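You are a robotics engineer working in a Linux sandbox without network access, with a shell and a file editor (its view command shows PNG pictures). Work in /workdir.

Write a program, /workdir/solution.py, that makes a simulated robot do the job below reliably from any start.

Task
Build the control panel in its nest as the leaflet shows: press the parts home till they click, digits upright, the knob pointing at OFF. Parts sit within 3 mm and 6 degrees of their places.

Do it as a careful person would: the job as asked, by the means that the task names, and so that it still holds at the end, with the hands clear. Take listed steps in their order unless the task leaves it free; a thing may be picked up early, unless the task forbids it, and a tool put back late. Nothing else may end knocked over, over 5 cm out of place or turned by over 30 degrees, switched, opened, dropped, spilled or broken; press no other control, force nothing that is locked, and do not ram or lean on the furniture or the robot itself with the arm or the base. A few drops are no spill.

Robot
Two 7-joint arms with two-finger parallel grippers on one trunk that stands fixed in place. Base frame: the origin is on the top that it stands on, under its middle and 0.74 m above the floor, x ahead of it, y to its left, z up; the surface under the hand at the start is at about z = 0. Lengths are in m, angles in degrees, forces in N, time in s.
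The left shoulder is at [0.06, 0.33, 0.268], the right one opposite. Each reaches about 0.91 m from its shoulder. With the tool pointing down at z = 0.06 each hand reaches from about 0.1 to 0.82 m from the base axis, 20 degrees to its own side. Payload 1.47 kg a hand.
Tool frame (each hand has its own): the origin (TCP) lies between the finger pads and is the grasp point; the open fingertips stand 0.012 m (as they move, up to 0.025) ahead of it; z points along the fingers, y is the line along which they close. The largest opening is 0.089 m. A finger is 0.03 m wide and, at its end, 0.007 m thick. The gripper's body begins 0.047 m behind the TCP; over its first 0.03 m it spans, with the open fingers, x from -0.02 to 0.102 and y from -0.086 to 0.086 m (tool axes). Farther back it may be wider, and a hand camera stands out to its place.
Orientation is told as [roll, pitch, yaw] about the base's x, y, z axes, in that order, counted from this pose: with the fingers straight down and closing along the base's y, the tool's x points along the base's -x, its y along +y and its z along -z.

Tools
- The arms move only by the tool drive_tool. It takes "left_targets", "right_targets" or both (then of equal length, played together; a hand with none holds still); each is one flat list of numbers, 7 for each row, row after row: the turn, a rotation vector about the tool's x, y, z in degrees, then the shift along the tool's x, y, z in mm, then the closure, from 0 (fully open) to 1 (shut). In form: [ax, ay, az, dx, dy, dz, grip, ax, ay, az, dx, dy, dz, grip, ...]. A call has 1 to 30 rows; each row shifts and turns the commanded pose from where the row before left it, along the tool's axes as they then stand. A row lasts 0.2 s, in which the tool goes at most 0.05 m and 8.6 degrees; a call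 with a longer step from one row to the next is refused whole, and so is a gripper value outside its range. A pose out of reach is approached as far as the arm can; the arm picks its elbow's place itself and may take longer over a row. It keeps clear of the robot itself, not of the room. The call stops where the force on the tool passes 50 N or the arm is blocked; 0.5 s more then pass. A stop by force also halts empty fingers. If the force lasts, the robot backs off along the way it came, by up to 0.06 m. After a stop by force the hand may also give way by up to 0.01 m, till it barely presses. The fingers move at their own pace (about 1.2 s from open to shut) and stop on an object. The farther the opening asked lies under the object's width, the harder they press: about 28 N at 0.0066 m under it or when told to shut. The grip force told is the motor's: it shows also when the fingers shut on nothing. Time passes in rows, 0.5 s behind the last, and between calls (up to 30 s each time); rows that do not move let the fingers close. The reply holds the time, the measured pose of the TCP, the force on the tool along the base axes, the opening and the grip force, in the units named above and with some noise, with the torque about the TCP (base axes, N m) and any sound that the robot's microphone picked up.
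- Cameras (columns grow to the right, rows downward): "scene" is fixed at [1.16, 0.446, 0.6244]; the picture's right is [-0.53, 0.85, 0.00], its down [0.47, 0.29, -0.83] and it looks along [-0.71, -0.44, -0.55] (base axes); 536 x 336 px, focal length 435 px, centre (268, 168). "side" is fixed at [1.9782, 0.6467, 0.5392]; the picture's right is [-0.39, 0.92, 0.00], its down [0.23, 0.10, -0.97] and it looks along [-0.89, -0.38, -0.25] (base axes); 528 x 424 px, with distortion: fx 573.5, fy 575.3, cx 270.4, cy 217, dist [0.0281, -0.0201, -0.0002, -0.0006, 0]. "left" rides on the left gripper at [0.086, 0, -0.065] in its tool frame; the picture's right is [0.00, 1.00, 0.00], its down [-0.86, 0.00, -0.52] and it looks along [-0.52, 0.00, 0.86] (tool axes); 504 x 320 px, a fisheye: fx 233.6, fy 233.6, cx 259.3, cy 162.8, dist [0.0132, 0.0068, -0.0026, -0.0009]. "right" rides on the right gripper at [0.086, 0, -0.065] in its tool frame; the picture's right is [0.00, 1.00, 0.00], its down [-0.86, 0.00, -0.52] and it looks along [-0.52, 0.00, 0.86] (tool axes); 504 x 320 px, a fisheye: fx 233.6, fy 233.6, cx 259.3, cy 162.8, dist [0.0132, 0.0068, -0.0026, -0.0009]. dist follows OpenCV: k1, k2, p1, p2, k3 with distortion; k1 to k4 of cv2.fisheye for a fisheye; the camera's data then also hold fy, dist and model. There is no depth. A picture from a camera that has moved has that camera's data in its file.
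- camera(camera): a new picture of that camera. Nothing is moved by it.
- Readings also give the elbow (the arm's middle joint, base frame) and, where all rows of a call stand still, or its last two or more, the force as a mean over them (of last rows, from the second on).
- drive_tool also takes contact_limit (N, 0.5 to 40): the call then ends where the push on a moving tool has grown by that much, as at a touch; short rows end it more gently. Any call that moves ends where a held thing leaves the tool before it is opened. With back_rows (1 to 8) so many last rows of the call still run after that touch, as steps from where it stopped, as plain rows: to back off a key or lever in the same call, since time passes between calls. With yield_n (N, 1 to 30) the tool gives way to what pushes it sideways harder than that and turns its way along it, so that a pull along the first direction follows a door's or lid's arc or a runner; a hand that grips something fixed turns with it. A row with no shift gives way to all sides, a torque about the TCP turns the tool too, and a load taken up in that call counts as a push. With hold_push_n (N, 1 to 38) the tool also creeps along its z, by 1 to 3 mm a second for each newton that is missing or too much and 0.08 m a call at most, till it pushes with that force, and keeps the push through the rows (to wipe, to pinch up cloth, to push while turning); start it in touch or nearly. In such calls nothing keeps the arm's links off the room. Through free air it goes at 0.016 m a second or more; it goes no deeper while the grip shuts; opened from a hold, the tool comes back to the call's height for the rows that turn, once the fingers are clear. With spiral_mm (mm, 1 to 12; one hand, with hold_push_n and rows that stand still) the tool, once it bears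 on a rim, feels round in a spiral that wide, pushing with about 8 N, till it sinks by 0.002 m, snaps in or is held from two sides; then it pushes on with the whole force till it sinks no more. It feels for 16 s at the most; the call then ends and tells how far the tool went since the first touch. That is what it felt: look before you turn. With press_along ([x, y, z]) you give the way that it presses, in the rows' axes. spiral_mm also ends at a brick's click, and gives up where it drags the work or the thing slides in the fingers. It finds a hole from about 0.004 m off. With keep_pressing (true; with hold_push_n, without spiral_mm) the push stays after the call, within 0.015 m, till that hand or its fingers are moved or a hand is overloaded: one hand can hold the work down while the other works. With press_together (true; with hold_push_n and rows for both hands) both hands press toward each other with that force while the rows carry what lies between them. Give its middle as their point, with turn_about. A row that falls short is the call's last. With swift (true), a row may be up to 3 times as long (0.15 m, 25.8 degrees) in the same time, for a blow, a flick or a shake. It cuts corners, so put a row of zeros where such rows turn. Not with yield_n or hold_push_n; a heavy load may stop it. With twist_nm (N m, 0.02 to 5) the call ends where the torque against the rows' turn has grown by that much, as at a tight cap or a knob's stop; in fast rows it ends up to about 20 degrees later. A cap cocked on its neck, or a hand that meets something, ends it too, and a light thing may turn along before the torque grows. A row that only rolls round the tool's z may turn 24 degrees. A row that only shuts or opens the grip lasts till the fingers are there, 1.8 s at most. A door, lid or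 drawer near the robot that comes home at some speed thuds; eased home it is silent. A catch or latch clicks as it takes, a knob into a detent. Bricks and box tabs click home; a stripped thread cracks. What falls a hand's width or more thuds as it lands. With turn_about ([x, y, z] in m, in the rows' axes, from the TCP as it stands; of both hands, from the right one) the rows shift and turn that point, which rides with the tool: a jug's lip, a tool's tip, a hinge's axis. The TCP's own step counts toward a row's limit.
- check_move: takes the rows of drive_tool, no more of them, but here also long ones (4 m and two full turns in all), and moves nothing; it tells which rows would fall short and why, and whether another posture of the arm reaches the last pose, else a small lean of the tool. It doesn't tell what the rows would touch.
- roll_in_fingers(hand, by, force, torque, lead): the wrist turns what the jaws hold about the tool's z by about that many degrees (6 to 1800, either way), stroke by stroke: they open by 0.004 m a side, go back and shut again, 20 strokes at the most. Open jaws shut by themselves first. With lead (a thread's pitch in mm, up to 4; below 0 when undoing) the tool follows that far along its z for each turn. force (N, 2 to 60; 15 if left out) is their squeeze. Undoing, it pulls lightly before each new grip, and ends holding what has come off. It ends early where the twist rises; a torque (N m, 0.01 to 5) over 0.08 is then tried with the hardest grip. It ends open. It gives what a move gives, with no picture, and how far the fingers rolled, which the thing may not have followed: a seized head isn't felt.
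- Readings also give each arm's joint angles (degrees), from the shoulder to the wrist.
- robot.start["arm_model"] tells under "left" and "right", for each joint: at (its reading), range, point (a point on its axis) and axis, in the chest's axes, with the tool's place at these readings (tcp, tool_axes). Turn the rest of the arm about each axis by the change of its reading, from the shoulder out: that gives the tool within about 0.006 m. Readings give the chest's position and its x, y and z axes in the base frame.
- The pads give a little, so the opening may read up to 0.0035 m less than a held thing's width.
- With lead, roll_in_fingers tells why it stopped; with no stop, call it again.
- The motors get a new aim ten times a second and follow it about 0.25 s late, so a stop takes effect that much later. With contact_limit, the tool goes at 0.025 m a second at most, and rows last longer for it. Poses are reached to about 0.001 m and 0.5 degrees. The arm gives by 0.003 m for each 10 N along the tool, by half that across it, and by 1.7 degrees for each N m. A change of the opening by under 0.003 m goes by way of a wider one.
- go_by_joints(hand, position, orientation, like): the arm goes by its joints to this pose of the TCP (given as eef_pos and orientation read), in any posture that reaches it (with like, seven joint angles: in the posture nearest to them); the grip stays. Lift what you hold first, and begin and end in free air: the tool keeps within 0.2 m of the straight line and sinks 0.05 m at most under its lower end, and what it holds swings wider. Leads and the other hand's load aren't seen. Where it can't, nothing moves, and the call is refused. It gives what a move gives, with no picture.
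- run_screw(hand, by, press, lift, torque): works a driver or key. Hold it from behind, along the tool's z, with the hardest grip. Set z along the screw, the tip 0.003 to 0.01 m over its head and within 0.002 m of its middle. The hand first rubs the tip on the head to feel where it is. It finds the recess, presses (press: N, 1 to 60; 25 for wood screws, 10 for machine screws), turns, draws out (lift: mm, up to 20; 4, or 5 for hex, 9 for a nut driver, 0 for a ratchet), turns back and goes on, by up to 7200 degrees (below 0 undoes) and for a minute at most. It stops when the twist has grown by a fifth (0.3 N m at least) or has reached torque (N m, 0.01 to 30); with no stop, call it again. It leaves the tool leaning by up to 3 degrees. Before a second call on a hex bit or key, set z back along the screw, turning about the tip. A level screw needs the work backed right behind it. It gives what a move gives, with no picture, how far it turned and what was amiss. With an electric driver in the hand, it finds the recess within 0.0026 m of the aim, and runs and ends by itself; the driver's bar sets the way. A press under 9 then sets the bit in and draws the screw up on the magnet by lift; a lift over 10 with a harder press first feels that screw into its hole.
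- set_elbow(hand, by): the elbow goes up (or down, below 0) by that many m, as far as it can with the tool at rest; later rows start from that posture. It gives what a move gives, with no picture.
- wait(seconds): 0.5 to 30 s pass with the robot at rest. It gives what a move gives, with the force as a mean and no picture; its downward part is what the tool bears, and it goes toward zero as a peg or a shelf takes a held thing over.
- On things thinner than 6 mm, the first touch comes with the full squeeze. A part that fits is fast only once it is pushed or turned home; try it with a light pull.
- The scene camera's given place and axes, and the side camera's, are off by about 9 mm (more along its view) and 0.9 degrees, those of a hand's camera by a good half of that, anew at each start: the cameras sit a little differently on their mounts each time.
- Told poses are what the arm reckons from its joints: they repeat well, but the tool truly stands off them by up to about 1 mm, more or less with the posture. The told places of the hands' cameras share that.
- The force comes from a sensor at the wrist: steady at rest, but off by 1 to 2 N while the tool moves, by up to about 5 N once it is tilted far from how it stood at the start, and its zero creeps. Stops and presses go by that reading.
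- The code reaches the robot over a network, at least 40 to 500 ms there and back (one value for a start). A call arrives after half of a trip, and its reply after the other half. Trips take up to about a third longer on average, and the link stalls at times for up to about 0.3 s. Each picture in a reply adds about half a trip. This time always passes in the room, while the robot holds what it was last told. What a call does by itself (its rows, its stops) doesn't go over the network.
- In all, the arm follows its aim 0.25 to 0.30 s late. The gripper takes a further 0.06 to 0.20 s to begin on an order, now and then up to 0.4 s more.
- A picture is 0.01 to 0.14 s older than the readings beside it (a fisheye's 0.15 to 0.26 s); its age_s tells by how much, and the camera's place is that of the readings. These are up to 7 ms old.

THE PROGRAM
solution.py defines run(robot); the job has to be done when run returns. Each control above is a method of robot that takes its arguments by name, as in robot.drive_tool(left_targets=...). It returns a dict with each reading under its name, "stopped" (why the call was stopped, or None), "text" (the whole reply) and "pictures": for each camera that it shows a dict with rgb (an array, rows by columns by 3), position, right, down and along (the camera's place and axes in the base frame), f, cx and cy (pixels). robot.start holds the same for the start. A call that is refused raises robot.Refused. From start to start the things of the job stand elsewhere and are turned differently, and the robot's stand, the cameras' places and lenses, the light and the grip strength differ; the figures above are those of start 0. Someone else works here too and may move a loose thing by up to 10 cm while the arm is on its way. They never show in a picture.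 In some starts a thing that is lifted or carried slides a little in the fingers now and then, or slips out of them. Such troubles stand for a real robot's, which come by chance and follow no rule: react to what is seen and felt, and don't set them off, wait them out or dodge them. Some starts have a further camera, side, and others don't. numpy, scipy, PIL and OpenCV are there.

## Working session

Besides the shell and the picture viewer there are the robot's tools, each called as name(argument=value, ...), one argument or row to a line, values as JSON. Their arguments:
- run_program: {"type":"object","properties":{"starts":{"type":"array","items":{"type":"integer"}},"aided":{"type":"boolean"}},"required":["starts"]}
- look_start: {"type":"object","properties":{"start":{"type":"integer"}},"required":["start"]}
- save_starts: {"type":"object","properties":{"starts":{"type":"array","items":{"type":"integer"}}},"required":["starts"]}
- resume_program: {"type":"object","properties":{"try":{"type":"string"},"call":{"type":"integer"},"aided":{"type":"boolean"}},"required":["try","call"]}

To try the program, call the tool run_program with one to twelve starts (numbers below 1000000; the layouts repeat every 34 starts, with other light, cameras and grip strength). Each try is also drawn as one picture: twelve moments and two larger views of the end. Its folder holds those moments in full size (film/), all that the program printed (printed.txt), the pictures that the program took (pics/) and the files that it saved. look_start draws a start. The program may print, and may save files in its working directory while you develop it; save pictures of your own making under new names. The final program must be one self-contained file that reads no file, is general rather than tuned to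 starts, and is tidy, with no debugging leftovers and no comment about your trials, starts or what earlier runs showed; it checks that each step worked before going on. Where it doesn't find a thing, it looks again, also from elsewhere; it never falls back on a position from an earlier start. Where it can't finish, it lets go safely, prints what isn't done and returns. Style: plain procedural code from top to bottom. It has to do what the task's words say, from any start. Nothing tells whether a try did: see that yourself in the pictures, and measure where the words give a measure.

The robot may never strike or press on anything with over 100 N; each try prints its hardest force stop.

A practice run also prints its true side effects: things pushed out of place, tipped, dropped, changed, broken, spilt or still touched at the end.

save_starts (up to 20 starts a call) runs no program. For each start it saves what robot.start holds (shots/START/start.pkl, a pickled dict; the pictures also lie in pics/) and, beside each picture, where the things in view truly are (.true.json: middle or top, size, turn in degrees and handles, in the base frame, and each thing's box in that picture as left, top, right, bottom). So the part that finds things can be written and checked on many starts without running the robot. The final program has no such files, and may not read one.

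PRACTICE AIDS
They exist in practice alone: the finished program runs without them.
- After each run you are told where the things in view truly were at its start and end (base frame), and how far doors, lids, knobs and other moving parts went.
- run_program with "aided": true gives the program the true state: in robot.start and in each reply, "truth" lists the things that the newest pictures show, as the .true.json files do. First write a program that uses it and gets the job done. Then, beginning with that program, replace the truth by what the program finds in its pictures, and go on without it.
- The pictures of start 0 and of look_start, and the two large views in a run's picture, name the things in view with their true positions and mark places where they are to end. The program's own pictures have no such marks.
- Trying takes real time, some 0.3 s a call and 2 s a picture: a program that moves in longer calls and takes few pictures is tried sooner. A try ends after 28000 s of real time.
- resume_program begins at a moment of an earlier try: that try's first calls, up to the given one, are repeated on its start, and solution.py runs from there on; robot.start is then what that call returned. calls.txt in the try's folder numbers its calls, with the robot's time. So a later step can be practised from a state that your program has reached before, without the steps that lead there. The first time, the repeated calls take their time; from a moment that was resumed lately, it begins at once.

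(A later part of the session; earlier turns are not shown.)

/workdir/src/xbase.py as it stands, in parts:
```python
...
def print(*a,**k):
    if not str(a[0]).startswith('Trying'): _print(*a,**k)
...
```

run_program(
  starts=[226,227,228,229,231,232,233,234,235],
)

```text
start 226: the program ran to its end; ended at 1987 s after 1177 calls; force stops 0; side effects: none; picture: runs/046_start226/film.png
truly, at the start (base frame, m): panel housing middle [0.519, 0.077, 0.015], turned 180.0 degrees; circuit board middle [0.679, -0.224, 0.033], turned -175.0 degrees; light ring middle [0.865, -0.024, 0.013], turned -15.0 degrees; relay middle [0.86, -0.11, 0.009], turned 52.0 degrees; relay middle [0.771, 0.004, 0.009], turned 168.0 degrees; display module middle [0.771, -0.071, 0.01], turned -150.0 degrees; buzzer middle [0.504, -0.204, 0.009], turned -119.0 degrees; fascia middle [0.322, -0.263, 0.006], turned 179.0 degrees; red power button middle [0.331, 0.165, 0.009], turned -40.0 degrees; grey option button middle [0.533, 0.195, 0.009], turned -77.0 degrees; grey option button middle [0.58, 0.039, 0.007], turned 179.0 degrees; grey option button middle [0.142, -0.195, 0.009], turned -137.0 degrees; grey option button middle [0.344, 0.067, 0.009], turned 52.0 degrees; grey option button middle [0.312, -0.041, 0.009], turned -156.0 degrees; green start button middle [0.129, 0.058, 0.009], turned -10.0 degrees; display window middle [0.423, 0.156, 0.006], turned 34.0 degrees
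truly, at the end (base frame, m): panel housing middle [0.52, -0.05, 0.027], turned 0.0 degrees; circuit board middle [0.52, -0.049, 0.04], turned -180.0 degrees; light ring middle [0.592, -0.049, 0.035], turned -54.0 degrees; relay middle [0.4, -0.06, 0.033], turned 1.0 degrees; relay middle [0.638, -0.06, 0.033], turned 0.0 degrees; display module middle [0.48, -0.06, 0.034], turned 180.0 degrees; buzzer middle [0.432, -0.06, 0.033], turned -29.0 degrees; fascia middle [0.52, -0.05, 0.042], turned -180.0 degrees; red power button middle [0.64, -0.034, 0.049], turned 29.0 degrees; grey option button middle [0.544, -0.034, 0.049], turned -179.0 degrees; grey option button middle [0.44, -0.034, 0.049], turned 130.0 degrees; grey option button middle [0.492, -0.034, 0.049], turned 77.0 degrees; grey option button middle [0.518, -0.034, 0.049], turned -99.0 degrees; grey option button middle [0.466, -0.034, 0.049], turned 98.0 degrees; green start button middle [0.402, -0.034, 0.049], turned -132.0 degrees; display window middle [0.48, -0.061, 0.05], turned 0.0 degrees
Trying again: the housing slipped out of the fingers.
Trying again: the housing slipped out of the fingers.
Trying again: the fingers did not close on the relay.
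Trying again: the fingers did not close on the grey button.
All parts are in.

start 227: the program ran to its end; ended at 1577 s after 864 calls; force stops 0; side effects: none; picture: runs/046_start227/film.png
truly, at the start (base frame, m): panel housing middle [0.454, 0.081, 0.015], turned -180.0 degrees; circuit board middle [0.525, -0.222, 0.031], turned -91.0 degrees; light ring middle [0.771, 0.045, 0.013], turned -2.0 degrees; relay middle [0.744, -0.07, 0.009], turned -106.0 degrees; relay middle [0.676, -0.075, 0.009], turned 82.0 degrees; display module middle [0.679, 0.168, 0.01], turned -133.0 degrees; buzzer middle [0.845, 0.12, 0.009], turned 171.0 degrees; fascia middle [0.277, -0.231, 0.011], turned -18.0 degrees; red power button middle [0.369, 0.021, 0.009], turned 135.0 degrees; grey option button middle [0.164, 0.237, 0.009], turned -110.0 degrees; grey option button middle [0.456, 0.026, 0.009], turned -30.0 degrees; grey option button middle [0.451, 0.153, 0.009], turned 140.0 degrees; grey option button middle [0.139, 0.198, 0.009], turned -174.0 degrees; grey option button middle [0.247, -0.064, 0.009], turned 30.0 degrees; green start button middle [0.204, 0.186, 0.009], turned 43.0 degrees; display window middle [0.128, -0.063, 0.006], turned 159.0 degrees
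truly, at the end (base frame, m): panel housing middle [0.47, -0.05, 0.027], turned 0.0 degrees; circuit board middle [0.47, -0.051, 0.04], turned 180.0 degrees; light ring middle [0.542, -0.05, 0.035], turned 24.0 degrees; relay middle [0.588, -0.062, 0.033], turned 0.0 degrees; relay middle [0.35, -0.062, 0.033], turned 0.0 degrees; display module middle [0.43, -0.062, 0.034], turned -180.0 degrees; buzzer middle [0.382, -0.062, 0.033], turned -70.0 degrees; fascia middle [0.47, -0.05, 0.042], turned -180.0 degrees; red power button middle [0.59, -0.034, 0.049], turned 43.0 degrees; grey option button middle [0.416, -0.034, 0.049], turned 78.0 degrees; grey option button middle [0.39, -0.035, 0.049], turned 59.0 degrees; grey option button middle [0.494, -0.034, 0.049], turned 103.0 degrees; grey option button middle [0.468, -0.034, 0.049], turned 121.0 degrees; grey option button middle [0.442, -0.034, 0.049], turned -132.0 degrees; green start button middle [0.352, -0.035, 0.049], turned -161.0 degrees; display window middle [0.43, -0.061, 0.05], turned -180.0 degrees
All parts are in.

start 228: the program ran to its end; ended at 2036 s after 1208 calls; force stops 0; side effects: none; picture: runs/046_start228/film.png
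truly, at the start (base frame, m): panel housing middle [0.599, 0.154, 0.015], turned -52.0 degrees; circuit board middle [0.524, -0.198, 0.032], turned 101.0 degrees; light ring middle [0.816, -0.182, 0.013], turned -125.0 degrees; relay middle [0.686, -0.066, 0.009], turned 117.0 degrees; relay middle [0.735, -0.05, 0.009], turned 30.0 degrees; display module middle [0.617, -0.311, 0.01], turned -113.0 degrees; buzzer middle [0.772, 0.013, 0.009], turned 0.0 degrees; fascia middle [0.263, -0.215, 0.012], turned -3.0 degrees; red power button middle [0.093, 0.123, 0.009], turned -115.0 degrees; grey option button middle [0.363, 0.078, 0.009], turned -144.0 degrees; grey option button middle [0.412, 0.204, 0.009], turned 77.0 degrees; grey option button middle [0.215, -0.044, 0.009], turned -60.0 degrees; grey option button middle [0.215, 0.14, 0.009], turned 95.0 degrees; grey option button middle [0.279, 0.18, 0.009], turned -26.0 degrees; green start button middle [0.067, -0.059, 0.009], turned -168.0 degrees; display window middle [0.444, 0.093, 0.006], turned -130.0 degrees
truly, at the end (base frame, m): panel housing middle [0.469, -0.05, 0.027], turned 180.0 degrees; circuit board middle [0.469, -0.05, 0.04], turned 180.0 degrees; light ring middle [0.54, -0.05, 0.035], turned -55.0 degrees; relay middle [0.349, -0.06, 0.033], turned -180.0 degrees; relay middle [0.587, -0.061, 0.033], turned 0.0 degrees; display module middle [0.429, -0.061, 0.034], turned 180.0 degrees; buzzer middle [0.381, -0.06, 0.033], turned 180.0 degrees; fascia middle [0.469, -0.05, 0.042], turned 180.0 degrees; red power button middle [0.589, -0.034, 0.049], turned -116.0 degrees; grey option button middle [0.441, -0.034, 0.049], turned 142.0 degrees; grey option button middle [0.389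, -0.034, 0.049], turned -7.0 degrees; grey option button middle [0.415, -0.034, 0.049], turned 35.0 degrees; grey option button middle [0.493, -0.034, 0.049], turned 8.0 degrees; grey option button middle [0.467, -0.034, 0.049], turned 172.0 degrees; green start button middle [0.351, -0.034, 0.049], turned 54.0 degrees; display window middle [0.429, -0.061, 0.05], turned 180.0 degrees
Trying again: the buzzer slipped out of the fingers.
Trying again: the fingers did not close on the buzzer.
Trying again: the right arm was stopped or lost its load.
Trying again: the green button slipped out of the fingers.
All parts are in.

start 229: the program ran to its end; ended at 3857 s after 1383 calls; force stops 0; side effects: none; picture: runs/046_start229/film.png
truly, at the start (base frame, m): panel housing middle [0.457, 0.162, 0.015], turned 40.0 degrees; circuit board middle [0.696, -0.197, 0.024], turned 89.0 degrees; light ring middle [0.665, 0.224, 0.013], turned 40.0 degrees; relay middle [0.623, -0.115, 0.009], turned 19.0 degrees; relay middle [0.733, 0.044, 0.009], turned 179.0 degrees; display module middle [0.718, -0.015, 0.01], turned 79.0 degrees; buzzer middle [0.655, 0.118, 0.009], turned -81.0 degrees; fascia middle [0.342, -0.219, 0.013], turned -140.0 degrees; red power button middle [0.253, -0.076, 0.009], turned -115.0 degrees; grey option button middle [0.164, -0.089, 0.009], turned -1.0 degrees; grey option button middle [0.274, 0.072, 0.009], turned -180.0 degrees; grey option button middle [0.168, 0.144, 0.009], turned -18.0 degrees; green start button middle [0.144, -0.144, 0.009], turned -131.0 degrees; display window middle [0.254, 0.162, 0.006], turned 171.0 degrees; program knob middle [0.044, -0.115, 0.01], turned 37.0 degrees; board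 rest middle [0.65, -0.178, 0.006], turned -180.0 degrees
truly, at the end (base frame, m): panel housing middle [0.47, -0.05, 0.027], turned 0.0 degrees; circuit board middle [0.47, -0.05, 0.04], turned -180.0 degrees; light ring middle [0.665, 0.224, 0.013], turned 40.0 degrees; relay middle [0.588, -0.061, 0.033], turned -179.0 degrees; relay middle [0.35, -0.061, 0.033], turned 0.0 degrees; display module middle [0.718, -0.015, 0.01], turned 79.0 degrees; buzzer middle [0.382, -0.061, 0.033], turned 177.0 degrees; fascia middle [0.334, -0.217, 0.012], turned -138.0 degrees; red power button middle [0.253, -0.076, 0.009], turned -115.0 degrees; grey option button middle [0.164, -0.089, 0.009], turned -1.0 degrees; grey option button middle [0.274, 0.072, 0.009], turned -180.0 degrees; grey option button middle [0.168, 0.144, 0.009], turned -18.0 degrees; grey option button middle [0.077, -0.056, 0.009], turned -172.0 degrees; green start button middle [0.144, -0.144, 0.009], turned -131.0 degrees; display window middle [0.254, 0.162, 0.006], turned 171.0 degrees; program knob middle [0.044, -0.115, 0.01], turned 37.0 degrees
truly, parts that move: bench meter range knob turns from 0 (shut) to 180 (open) degrees: 0 at the start, 0 to 0 on the way, 0 at the end
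Trying again: the housing won't go home.
Trying again: the housing has been moved.
Trying again: the housing has been moved.
Trying again: the fascia is not where it was.
Trying again: the fingers did not close on the display.
Trying again: the fingers did not close on the display.
Trying again: the fingers did not close on the display.
Trying again: the fingers did not close on the display.
Trying again: the fingers did not close on the display.
Trying again: the fingers did not close on the display.
Trying again: the fingers did not close on the display.
Trying again: the fingers did not close on the display.
Trying again: the fingers did not close on the display.
Trying again: the fingers did not close on the display.
Trying again: the fingers did not close on the display.
Trying again: the fingers did not close on the display.
Trying again: the fingers did not close on the display.
Trying again: the fingers did not close on the display.
Trying again: the fingers did not close on the display.
Trying again: the fingers did not close on the display.
Trying again: the fingers did not close on the display.
Trying again: the fingers did not close on the display.
Trying again: the fingers did not close on the display.
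Trying again: the fingers did not close on the display.
Trying again: the fingers did not close on the display.
Trying again: the fingers did not close on the display.
Trying again: the fingers did not close on the display.
Stopped: the display could not be put in. Not put in: display, ring, fascia, grey button, grey button, grey button, grey button, grey button, green button, red button, window, knob.

start 231: the program ran to its end; ended at 2514 s after 1490 calls; force stops 0; side effects: none; picture: runs/046_start231/film.png
truly, at the start (base frame, m): panel housing middle [0.582, 0.17, 0.015], turned 170.0 degrees; circuit board middle [0.614, -0.257, 0.033], turned 162.0 degrees; light ring middle [0.679, 0.043, 0.013], turned -162.0 degrees; relay middle [0.729, -0.093, 0.009], turned -98.0 degrees; relay middle [0.553, 0.079, 0.009], turned -54.0 degrees; display module middle [0.78, 0.21, 0.01], turned 136.0 degrees; buzzer middle [0.645, -0.134, 0.009], turned -164.0 degrees; fascia middle [0.309, -0.162, 0.016], turned 177.0 degrees; red power button middle [0.309, 0.102, 0.009], turned 168.0 degrees; grey option button middle [0.383, -0.264, 0.009], turned -114.0 degrees; grey option button middle [0.572, -0.12, 0.009], turned -58.0 degrees; grey option button middle [0.328, 0.152, 0.009], turned 134.0 degrees; grey option button middle [0.276, -0.252, 0.009], turned -126.0 degrees; grey option button middle [0.239, -0.261, 0.009], turned -122.0 degrees; green start button middle [0.179, -0.069, 0.009], turned -8.0 degrees; display window middle [0.445, 0.072, 0.006], turned 145.0 degrees
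truly, at the end (base frame, m): panel housing middle [0.47, -0.05, 0.027], turned 180.0 degrees; circuit board middle [0.47, -0.05, 0.04], turned 180.0 degrees; light ring middle [0.542, -0.051, 0.035], turned -89.0 degrees; relay middle [0.35, -0.061, 0.033], turned 180.0 degrees; relay middle [0.588, -0.062, 0.033], turned 0.0 degrees; display module middle [0.43, -0.061, 0.034], turned 180.0 degrees; buzzer middle [0.382, -0.061, 0.033], turned 56.0 degrees; fascia middle [0.47, -0.05, 0.042], turned 180.0 degrees; red power button middle [0.59, -0.034, 0.049], turned 97.0 degrees; grey option button middle [0.494, -0.034, 0.049], turned -144.0 degrees; grey option button middle [0.416, -0.034, 0.049], turned 32.0 degrees; grey option button middle [0.468, -0.034, 0.049], turned -168.0 degrees; grey option button middle [0.442, -0.034, 0.049], turned -174.0 degrees; grey option button middle [0.39, -0.034, 0.049], turned 145.0 degrees; green start button middle [0.352, -0.034, 0.049], turned -178.0 degrees; display window middle [0.43, -0.061, 0.05], turned 180.0 degrees
truly, parts that move: bench meter range knob turns from 0 (shut) to 180 (open) degrees: 0 at the start, 0 to 0 on the way, 0 at the end
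Trying again: the left arm was stopped or lost its load.
Trying again: the fingers did not close on the display.
Trying again: the fascia slipped out of the fingers.
Trying again: the left arm was stopped or lost its load.
Trying again: the grey button is not where it was.
Trying again: the grey button is no longer where it was.
Trying again: the left arm was stopped or lost its load.
Trying again: the knob is not where it was.
All parts are in.

start 232: the program ran to its end; ended at 2930 s after 1639 calls; force stops 0; side effects: none; picture: runs/046_start232/film.png
truly, at the start (base frame, m): panel housing middle [0.509, 0.117, 0.015], turned 178.0 degrees; circuit board middle [0.589, -0.126, 0.033], turned 104.0 degrees; light ring middle [0.766, 0.118, 0.013], turned -2.0 degrees; relay middle [0.728, -0.208, 0.009], turned 9.0 degrees; relay middle [0.755, -0.04, 0.009], turned -83.0 degrees; display module middle [0.84, 0.205, 0.01], turned -2.0 degrees; buzzer middle [0.535, 0.248, 0.009], turned -4.0 degrees; fascia middle [0.251, -0.087, 0.016], turned 169.0 degrees; red power button middle [0.271, 0.131, 0.009], turned -90.0 degrees; grey option button middle [0.444, -0.199, 0.009], turned -154.0 degrees; grey option button middle [0.458, 0.208, 0.009], turned 12.0 degrees; grey option button middle [0.257, 0.172, 0.009], turned -29.0 degrees; grey option button middle [0.32, 0.156, 0.009], turned 89.0 degrees; grey option button middle [0.552, 0.201, 0.009], turned -116.0 degrees; green start button middle [0.194, 0.135, 0.009], turned -24.0 degrees; display window middle [0.172, 0.187, 0.006], turned -155.0 degrees
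truly, at the end (base frame, m): panel housing middle [0.519, 0.0, 0.027], turned 0.0 degrees; circuit board middle [0.518, 0.0, 0.04], turned 180.0 degrees; light ring middle [0.59, 0.0, 0.035], turned 119.0 degrees; relay middle [0.398, -0.01, 0.033], turned 0.0 degrees; relay middle [0.636, -0.011, 0.033], turned 179.0 degrees; display module middle [0.478, -0.01, 0.034], turned -180.0 degrees; buzzer middle [0.43, -0.01, 0.033], turned -179.0 degrees; fascia middle [0.519, 0.0, 0.042], turned -180.0 degrees; red power button middle [0.639, 0.016, 0.049], turned -149.0 degrees; grey option button middle [0.465, 0.016, 0.049], turned 119.0 degrees; grey option button middle [0.517, 0.016, 0.049], turned -148.0 degrees; grey option button middle [0.491, 0.016, 0.049], turned -12.0 degrees; grey option button middle [0.543, 0.016, 0.049], turned -94.0 degrees; grey option button middle [0.439, 0.016, 0.049], turned 171.0 degrees; green start button middle [0.401, 0.016, 0.049], turned 57.0 degrees; display window middle [0.479, -0.011, 0.05], turned 179.0 degrees
Trying again: the buzzer is no longer where it was.
Trying again: the fingers did not close on the relay.
Trying again: the relay is no longer where it was.
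Trying again: the relay is no longer where it was.
Trying again: the relay is no longer where it was.
Trying again: the relay is no longer where it was.
Trying again: the relay is no longer where it was.
Trying again: the display is no longer where it was.
Trying again: the fingers did not close on the fascia.
Trying again: the fingers did not close on the fascia.
Trying again: the fingers did not close on the fascia.
Trying again: the fingers did not close on the fascia.
Trying again: the fingers did not close on the fascia.
Trying again: the fingers did not close on the fascia.
Trying again: the fascia is no longer where it was.
Trying again: the fingers did not close on the fascia.
Trying again: the fascia is no longer where it was.
Trying again: the fingers did not close on the fascia.
Trying again: the grey button is no longer where it was.
Trying again: the grey button is no longer where it was.
Trying again: the grey button is no longer where it was.
Trying again: the grey button is no longer where it was.
Trying again: the grey button is no longer where it was.
Trying again: the left arm was stopped or lost its load.
All parts are in.

start 233: the program ran to its end; ended at 1634 s after 951 calls; force stops 0; side effects: none; picture: runs/046_start233/film.png
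truly, at the start (base frame, m): panel housing middle [0.482, 0.048, 0.015], turned 179.0 degrees; circuit board middle [0.613, -0.27, 0.03], turned 174.0 degrees; light ring middle [0.744, -0.036, 0.013], turned 45.0 degrees; relay middle [0.375, 0.11, 0.009], turned -145.0 degrees; relay middle [0.708, 0.03, 0.009], turned 106.0 degrees; display module middle [0.861, -0.136, 0.01], turned 140.0 degrees; buzzer middle [0.803, 0.026, 0.009], turned -149.0 degrees; fascia middle [0.279, -0.169, 0.016], turned 177.0 degrees; red power button middle [0.2, 0.132, 0.009], turned -162.0 degrees; grey option button middle [0.538, 0.17, 0.009], turned -102.0 degrees; grey option button middle [0.074, -0.206, 0.009], turned 82.0 degrees; grey option button middle [0.167, -0.099, 0.009], turned -102.0 degrees; grey option button middle [0.102, -0.048, 0.009], turned -26.0 degrees; grey option button middle [0.292, 0.188, 0.009], turned -161.0 degrees; green start button middle [0.288, 0.126, 0.009], turned -161.0 degrees; display window middle [0.225, -0.082, 0.006], turned 174.0 degrees
truly, at the end (base frame, m): panel housing middle [0.469, -0.051, 0.027], turned -180.0 degrees; circuit board middle [0.469, -0.051, 0.04], turned -180.0 degrees; light ring middle [0.541, -0.051, 0.035], turned 88.0 degrees; relay middle [0.587, -0.061, 0.033], turned 180.0 degrees; relay middle [0.349, -0.062, 0.033], turned 0.0 degrees; display module middle [0.429, -0.062, 0.034], turned 179.0 degrees; buzzer middle [0.381, -0.062, 0.033], turned -9.0 degrees; fascia middle [0.469, -0.051, 0.042], turned -180.0 degrees; red power button middle [0.589, -0.034, 0.049], turned 91.0 degrees; grey option button middle [0.441, -0.035, 0.049], turned 61.0 degrees; grey option button middle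 [0.389, -0.035, 0.049], turned -78.0 degrees; grey option button middle [0.467, -0.035, 0.049], turned -149.0 degrees; grey option button middle [0.415, -0.035, 0.049], turned -51.0 degrees; grey option button middle [0.493, -0.035, 0.049], turned -79.0 degrees; green start button middle [0.351, -0.035, 0.049], turned 169.0 degrees; display window middle [0.429, -0.062, 0.05], turned -180.0 degrees
Trying again: the buzzer slipped out of the fingers.
All parts are in.

start 234: the program ran to its end; ended at 1766 s after 1068 calls; force stops 0; side effects: none; picture: runs/046_start234/film.png
truly, at the start (base frame, m): panel housing middle [0.451, 0.21, 0.015], turned 143.0 degrees; circuit board middle [0.529, -0.161, 0.028], turned 109.0 degrees; light ring middle [0.754, -0.085, 0.013], turned -45.0 degrees; relay middle [0.737, 0.09, 0.009], turned -109.0 degrees; relay middle [0.658, -0.021, 0.009], turned 159.0 degrees; display module middle [0.719, -0.017, 0.01], turned -158.0 degrees; buzzer middle [0.613, 0.211, 0.009], turned -46.0 degrees; fascia middle [0.254, -0.12, 0.016], turned 180.0 degrees; red power button middle [0.099, 0.141, 0.009], turned -179.0 degrees; grey option button middle [0.378, -0.212, 0.009], turned -95.0 degrees; grey option button middle [0.044, -0.124, 0.009], turned 8.0 degrees; grey option button middle [0.181, 0.162, 0.009], turned -38.0 degrees; grey option button middle [0.281, 0.185, 0.009], turned -88.0 degrees; grey option button middle [0.179, -0.019, 0.009], turned 52.0 degrees; green start button middle [0.38, 0.109, 0.009], turned -174.0 degrees; display window middle [0.264, -0.23, 0.006], turned 45.0 degrees
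truly, at the end (base frame, m): panel housing middle [0.42, 0.0, 0.027], turned -180.0 degrees; circuit board middle [0.42, 0.0, 0.04], turned -180.0 degrees; light ring middle [0.492, 0.0, 0.035], turned 152.0 degrees; relay middle [0.3, -0.011, 0.033], turned -179.0 degrees; relay middle [0.538, -0.011, 0.033], turned 0.0 degrees; display module middle [0.38, -0.011, 0.034], turned -180.0 degrees; buzzer middle [0.332, -0.011, 0.033], turned 163.0 degrees; fascia middle [0.42, 0.0, 0.042], turned -180.0 degrees; red power button middle [0.54, 0.017, 0.049], turned -96.0 degrees; grey option button middle [0.366, 0.016, 0.049], turned -93.0 degrees; grey option button middle [0.34, 0.016, 0.049], turned 3.0 degrees; grey option button middle [0.392, 0.016, 0.049], turned 127.0 degrees; grey option button middle [0.418, 0.016, 0.049], turned -12.0 degrees; grey option button middle [0.444, 0.016, 0.049], turned -79.0 degrees; green start button middle [0.302, 0.016, 0.049], turned 169.0 degrees; display window middle [0.38, -0.011, 0.05], turned 0.0 degrees
Trying again: the green button has been moved.
Trying again: the knob is no longer where it was.
All parts are in.

start 235: the program ran to its end; ended at 1516 s after 821 calls; force stops 0; side effects: none; picture: runs/046_start235/film.png
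truly, at the start (base frame, m): panel housing middle [0.517, 0.204, 0.015], turned -28.0 degrees; circuit board middle [0.67, -0.18, 0.033], turned -176.0 degrees; light ring middle [0.741, -0.01, 0.013], turned 90.0 degrees; relay middle [0.622, -0.114, 0.009], turned 152.0 degrees; relay middle [0.81, -0.034, 0.009], turned -161.0 degrees; display module middle [0.443, 0.065, 0.01], turned -164.0 degrees; buzzer middle [0.714, -0.073, 0.009], turned -46.0 degrees; fascia middle [0.382, -0.141, 0.015], turned 84.0 degrees; red power button middle [0.298, 0.127, 0.009], turned -117.0 degrees; grey option button middle [0.322, 0.198, 0.009], turned -160.0 degrees; grey option button middle [0.454, -0.142, 0.009], turned 38.0 degrees; grey option button middle [0.251, -0.087, 0.009], turned 100.0 degrees; grey option button middle [0.567, 0.02, 0.009], turned -24.0 degrees; grey option button middle [0.506, 0.086, 0.009], turned -22.0 degrees; green start button middle [0.238, -0.05, 0.009], turned -110.0 degrees; display window middle [0.303, 0.069, 0.006], turned -149.0 degrees
truly, at the end (base frame, m): panel housing middle [0.469, -0.05, 0.027], turned 180.0 degrees; circuit board middle [0.47, -0.05, 0.04], turned -180.0 degrees; light ring middle [0.542, -0.049, 0.035], turned -26.0 degrees; relay middle [0.588, -0.061, 0.033], turned -1.0 degrees; relay middle [0.35, -0.061, 0.033], turned -179.0 degrees; display module middle [0.43, -0.061, 0.034], turned 180.0 degrees; buzzer middle [0.382, -0.061, 0.033], turned 87.0 degrees; fascia middle [0.469, -0.05, 0.042], turned -180.0 degrees; red power button middle [0.589, -0.033, 0.049], turned 34.0 degrees; grey option button middle [0.493, -0.034, 0.049], turned -89.0 degrees; grey option button middle [0.467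, -0.034, 0.049], turned -97.0 degrees; grey option button middle [0.441, -0.034, 0.049], turned -170.0 degrees; grey option button middle [0.389, -0.034, 0.049], turned 67.0 degrees; grey option button middle [0.415, -0.034, 0.049], turned -110.0 degrees; green start button middle [0.351, -0.034, 0.049], turned 174.0 degrees; display window middle [0.429, -0.061, 0.05], turned -180.0 degrees
All parts are in.
```

```bash
cd /workdir; for d in runs/046_* runs/044_*; do echo $d $(stat -c %y $d/printed.txt | cut -c12-19) $(ls -tr $d/pics | head -1 | xargs -I{} stat -c %y $d/pics/{} | cut -c12-19) $(ls -t $d/pics | head -1 | xargs -I{} stat -c %y $d/pics/{} | cut -c12-19) $(ls $d/pics | wc -l); done; tail -45 runs/046_start229/calls.txt | cut -c1-260; ls runs/046_start229/pics | tail -8
```

```text
runs/046_start226 09:57:16 00:00:00 00:00:00 364
runs/046_start227 09:45:35 00:00:00 00:00:00 278
runs/046_start228 09:58:33 00:00:00 00:00:00 376
runs/046_start229 11:28:46 00:00:00 00:00:00 454
runs/046_start231 10:10:33 00:00:00 00:00:00 484
runs/046_start232 10:27:41 00:00:00 00:00:00 518
runs/046_start233 09:46:50 00:00:00 00:00:00 292
runs/046_start234 09:50:55 00:00:00 00:00:00 312
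runs/046_start235 09:41:38 00:00:00 00:00:00 254
runs/044_start204 08:28:02 00:00:00 00:00:00 364
runs/044_start206 08:19:07 00:00:00 00:00:00 252
runs/044_start209 08:23:59 00:00:00 00:00:00 300
runs/044_start213 08:19:26 00:00:00 00:00:00 294
runs/044_start216 08:24:05 00:00:00 00:00:00 332
runs/044_start217 08:27:51 00:00:00 00:00:00 410
runs/044_start222 08:18:44 00:00:00 00:00:00 262
runs/044_start223 08:19:15 00:00:00 00:00:00 278
runs/044_start224 08:07:23 00:00:00 00:00:00 176
1338 3777.3 s wait
1339 3777.5 s camera
1340 3783.1 s go_by_joints
1341 3784.3 s wait
1342 3784.5 s camera
1343 3786.4 s go_by_joints
1344 3787.6 s wait
1345 3787.8 s camera
1346 3798.4 s go_by_joints
1347 3800.4 s drive_tool
1348 3801.6 s wait
1349 3801.7 s camera
1350 3803.4 s drive_tool
1351 3804.8 s drive_tool
1352 3806.6 s drive_tool
1353 3807.8 s drive_tool
1354 3809.1 s drive_tool
1355 3811.0 s drive_tool
1356 3813.6 s go_by_joints
1357 3814.8 s wait
1358 3815.0 s camera
1359 3816.9 s go_by_joints
1360 3818.3 s go_by_joints
1361 3819.5 s wait
1362 3819.7 s camera
1363 3825.5 s go_by_joints
1364 3826.7 s wait
1365 3826.9 s camera
1366 3828.8 s go_by_joints
1367 3830.0 s wait
1368 3830.2 s camera
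1369 3836.8 s go_by_joints
1370 3838.6 s go_by_joints
1371 3840.6 s drive_tool
1372 3841.7 s wait
1373 3841.9 s camera
1374 3843.6 s drive_tool
1375 3845.0 s drive_tool
1376 3846.3 s drive_tool
1377 3848.4 s drive_tool
1378 3849.7 s drive_tool
1379 3851.1 s drive_tool
1380 3853.0 s drive_tool
1381 3855.0 s go_by_joints
1382 3857.0 s go_by_joints
988_right.json
988_right.png
991_right.json
991_right.png
994_right.json
994_right.png
997_right.json
997_right.png
```

```bash
cd /workdir && timeout 100 python tmp/kn.py '046*'
```

```text
226 -0.6; 227 -1.3; 228 1.2; 231 0.6; 232 -0.7; 233 1.5; 234 1.1; 235 -0.8; 
```

```bash
cd /workdir && cp tmp/a.jpg tmp/knobs.jpg; cat > tmp/q.py <<'E'
exec(open('tmp/lib.py').read()); import json
d='runs/046_start229/pics/'
fs=sorted(glob.glob(d+'*.png'),key=lambda f:int(os.path.basename(f).split('_')[0]))
print([os.path.basename(f) for f in fs[-12:]]); print(open(fs[-1][:-3]+'json').read()[:900])
ims=[cv2.resize(cv2.imread(f),None,fx=1.3,fy=1.3) for f in fs[-6:]]
cv2.imwrite('tmp/a.jpg',np.vstack([np.hstack(ims[:3]),np.hstack(ims[3:])]))
E
python tmp/q.py; cat tmp/kn.py; sed -n 60,207p src/50_finding.py; grep -n "display" src/20_parts.py
```

```text
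['1371_right.png', '1382_left.png', '1399_right.png', '1403_right.png', '1406_right.png', '1409_right.png', '1413_right.png', '1422_right.png', '1426_right.png', '1429_right.png', '1432_right.png', '1437_right.png']
{"position": [0.2476, -0.1756, 0.1639], "right": [0.754, 0.6569, -0.0005], "down": [0.5638, -0.6466, 0.5138], "along": [0.3372, -0.3877, -0.8579], "f": 233.6, "cx": 259.3, "cy": 162.8, "fy": 233.6, "dist": [0.0132, 0.0068, -0.0026, -0.0009], "model": "fisheye", "age_s": 0.19}
# knob close-ups from the last picture of final-build runs, rectified on the knob top and on the fascia top
import sys,glob,json,cv2,numpy as np
I=[]
for d in sorted(sum((glob.glob('runs/'+a) for a in sys.argv[1:]),[])):
    if 'All parts' not in open(d+'/printed.txt').read(): continue
    f=sorted(glob.glob(d+'/pics/*.png'),key=lambda f:int(f.split('/')[-1].split('_')[0]))[-1]; c=json.load(open(f[:-3]+'json')); im=cv2.imread(f)
    p=np.array(c['position'])*1000; R=np.array([c['right'],c['down'],c['along']])
    tz=0.8557*R[2]-0.5175*R[1]; tx=-0.8557*R[1]-0.5175*R[2]; o=p-86.3*tx+65*tz
    sc=3.2; x,y=np.meshgrid(o[0]+50-np.arange(320)/sc,o[1]-45+np.arange(290)/sc)
    S=(np.dstack([x,y,0*x+69])-p)@R.T; a=np.hypot(S[...,0],S[...,1]); t=np.arctan2(a,S[...,2]); r=c['f']*t*np.polyval([*c['dist'][::-1],1],t*t)/a
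    w=cv2.remap(im,np.float32(S[...,0]*r+c['cx']),np.float32(S[...,1]*r+c['cy']),cv2.INTER_CUBIC)
    F=np.float32(w); red=F[...,2]-F[...,1]; red-=np.median(red); red[np.hypot(x-o[0],y-o[1])>24]=0; m=red>0.5*red.max()
    n,L,st,_=cv2.connectedComponentsWithStats(np.uint8(m)); m=L==1+st[1:,4].argmax()
    P=np.c_[x[m],y[m]]; v=np.linalg.eigh(np.cov(P.T))[1][:,1]; ang=(np.degrees(np.arctan2(v[1],v[0]))+45)%90-45
    cv2.putText(w,f"{d[14:]} {ang:.1f}",(3,14),0,.5,(0,0,255),1); I.append(w); print(d[14:],round(ang,1),end='; ')
while len(I)%4: I.append(0*I[0])
cv2.imwrite('tmp/a.jpg',np.vstack([np.hstack(I[k:k+4]) for k in range(0,len(I),4)]),[1,90])
    while len(spots) < count and merit.max() > 0.2:
        cell = np.unravel_index(merit.argmax(), merit.shape)
        spots.append((merit[cell], shift(*BENCH[cell]) @ turn("z", yaws[np.argmax([each[cell] for each in merits])])))
        merit[norm(BENCH - BENCH[cell], axis=-1) < max(kind.size[0] / 3, 14)] = 0
    return spots


def best_views(thing):
    """The views that show the most of a thing from the nearest."""
    skin = carry(thing.pose, thing.kind.skin)
    merits = np.array([in_sight(view, skin, all_but(thing)) @ norm(skin - eye_of(view)[:3, 3], axis=1) ** -2.0
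                       for view in job.views])
    return [job.views[index] for index in np.argsort(-merits)[:6 if thing.kind.large else 4] if merits[index]]


def annealed(merit, poses, spread, rounds):
    """Looks round the given poses, in ever smaller random steps, for the one of most merit."""
    best, spread = np.array(poses), np.r_[spread[:3], np.radians(spread[3:])]
    for scale in np.geomspace(1, 0.15, rounds):
        tried = np.vstack([best, nudged(np.resize(best, (90, 4, 4)), dice.normal(size=(90, 6)) * spread * scale)])
        best = tried[np.argsort(-merit(tried))[:6]]
    return best[0]


def crispness_of(thing):
    """How closely a thing's edges lie on those of its views (0 to 1)."""
    return np.hstack([0] + [edge_errors(view, thing.kind, thing.pose, job.things, 2)[3] for view in thing.views]).mean()


def rate(thing):
    """Notes how well a thing agrees with its views. The merit of a small one adds its edges' crispness and its shading."""
    thing.score = thing.merit = agreement(thing.kind, thing.pose[None], thing.views, job.things)[0]
    if not thing.kind.large:
        thing.shading = resemblance(thing.kind, thing.pose[None], [patch_of(view, thing) for view in thing.views])[0]
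        thing.merit += crispness_of(thing) + thing.shading
    return thing


def made_out(name, poses, spread):
    """The thing that fits the views best near the given poses. It takes a clearly better fit to make it lie askew."""
    kind, slack = KINDS[name], FREE if spread[2] else FLAT
    thing = thing_at(name, poses[len(poses) // 2])
    thing.views = best_views(thing)
    rough = annealed(lambda tried: agreement(kind, tried, thing.views, job.things), poses, spread, 7 if spread[2] else 4)
    thing.pose = fitted(kind, rough, thing.views, job.things, slack)
    rate(thing)
    if slack is FREE:
        thing.merit -= 0.02 if name in PERCHED else 0.06
    if kind.large and name in PARTS and room_round(thing, job.built) < -4:
        thing.merit -= 0.2
    return thing


def guesses_at(name, spot):
    """What a thing would be if it lay at a spot, in each way that it can lie.

    Once the work has begun, a large part may have come to lie on the table, aslant, on the nest or on the housing.
    """
    kind, rests = KINDS[name], rests_of(KINDS[name])
    if not kind.large:
        return [made_out(name, [spot @ turn("z", yaw) @ rest for yaw in range(0, 360, 15)], (4, 4, 0, 0, 0, 12))
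                for rest in rests]
    level, askew, handled = (3, 3, 0, 0, 0, 1.5), (4, 4, 4, 5, 5, 1.5), job.built and name in PARTS
    ways = [(spot, rests, askew if handled or name in PERCHED else level)]
    if handled:
        asides = [shift(y=y) for y in range(-20, 21, 5)]
        ways += [(shift(*spot[:2, 3], z) @ turn("xz", (roll, yaw_of(spot))), asides, askew if z else level)
                 for z, roll in ((0, 0), (10, -20), (10, 20), (22, 0), (38, 0))]
    return [made_out(name, [place @ turn("z", yaw) @ shift(x) @ rest for x in range(-30, 31, 3) for rest in rests], spread)
            for yaw in range(0, kind.period, 180) for place, rests, spread in ways]


def mark_on(part, pose):
    """Where the mark on a part's top lies in the part's frame, were it in this pose, and how plainly it shows."""
    points = part.kind.size * dice.uniform((-0.5, -0.5, 1), (0.5, 0.5, 1), (3000, 3))
    points = points[gap_to(part.kind.solids, points - (0, 0, 5)) < -2.5]
    weights, plainness = np.full(len(points), 1e-9), 0
    for view in part.views:
        facing = max(unit(eye_of(view)[:3, 3] - middle_of(part)) @ pose[:3, 2] - 0.15, 0)
        seen = in_sight(view, carry(pose, points), all_but(part))
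        strength = sample(view.rgb, project(view, carry(pose, points))) @ TINTS[part.name]
        glow = seen * np.maximum(strength - (0 if part.name == "relay" else np.median(strength)), 0)
        weights += facing * glow ** 2
        plainness += facing * seen.mean() * min(glow.max() / 12 - 1, 1)
    return weights @ points / weights.sum(), plainness


def settle_pose(part):
    """Works out from its outline, shading and mark in the close views how a small part lies. Tells how much upright leads."""
    kind, foot, found = part.kind, shift(*middle_of(part)[:2], lowest_of(part)), []
    patches = [patch_of(view, part) for view in part.views]
    for rest in rests_of(kind):
        for yaws in np.split(np.arange(0, 360, 10), 4 if 45 < tilt_of(rest) < 135 else 1):
            found.append(annealed(lambda tried: resemblance(kind, tried @ rest, patches),
                                  [foot @ turn("z", yaw) for yaw in yaws], (2.5, 2.5, 0, 0, 0, 15), 5) @ rest)
            found.append(fitted(kind, found[-1], part.views, job.things, reaches=(1.5, 1.5)))
    merits = 2 * resemblance(kind, np.array(found), patches) + agreement(kind, np.array(found), part.views, job.things)
    merits[:2] += 0.05
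    if part.name in TINTS:
        merits += [0.4 * min(mark_on(part, pose)[1], 0.2) for pose in found]
    given, merit, part.pose = part.pose, rate(part).merit, found[merits.argmax()]
    if given[:3, 2] @ part.pose[:3, 2] > 0.99 and merit > rate(part).merit:
        part.pose = given
    rate(part)
    return merits[:2].max() - merits[2:].max()


def missing(name):
    return (PARTS + ["nest", "tray", "rack", "rack"]).count(name) - sum(thing.name == name for thing in job.things)


def known(name):
    return next((thing for thing in job.things if thing.name == name), None)


def doubts_about(guess):
    """It speaks against a guess if only one view shows it, and each time that the part was not found there."""
    return (len(guess.views) < 2) + sum(norm(middle_of(guess) - place) < 15 for place in job.absent[guess.name])


def detect(names, least=LIKELY, on_decks=False):
    """Adds and returns the missing things of these names that the views show on the table, or on the large things.

    A guess counts for more where the table was bare before.
    """
    names, count = [name for name in names if missing(name)], len(job.things)
    if not names:
        return []
    floor = deck_heights() if on_decks else np.zeros(BENCH.shape[:2])
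    large, colours, guesses = KINDS[names[0]].large, map_of(job.views, floor), []
    for thing in job.things:
        if not (on_decks and thing.name in DECKS):
            colours[cells_under(thing)] = 0.5 * (large and (thing.name in PERCHED or names[0] in PERCHED))
    for name in names:
        for merit, spot in spots_of(KINDS[name], colours, missing(name) + 3 + len(job.absent[name])):
            cell = cell_at(spot[:3, 3])
            for guess in guesses_at(name, shift(z=floor[cell] + 10 * (name in PERCHED)) @ spot):
                prior = 0.05 * (tilt_of(guess.pose) < 1) + 0.4 * job.bare[cell] - 0.5 * doubts_about(guess)
                guess.merit += 0.7 + merit / 2 if large else merit + prior
                guesses.append(guess)
    for guess in sorted(guesses, key=lambda guess: -guess.merit - (guess.name in GAUDY)):
        others = [thing for thing in job.things
                  if not large or thing.name == "leaflet" or guess.name == "rack" and thing.name not in PERCHED]
        if guess.merit > least and missing(guess.name) and room_round(guess, others) > -2.5:
            job.things.append(guess)
    return job.things[count:]


68:    "display": kind_of(360, pale=[box(0, 0, 44, 20, 0, 20)], dark=[box(0, 0, 41, 17, 20, 20)]),
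81:    ("display", 40, 11, 24), ("ring", -72, 0, 22.2), ("fascia", 0, 0, 36),
90:TINTS = {"buzzer": (1, 0, -1), "relay": (1, 0, -0.75), "display": (0.1, 0.1, 0.1), "knob": (1, -1, 0)}
```

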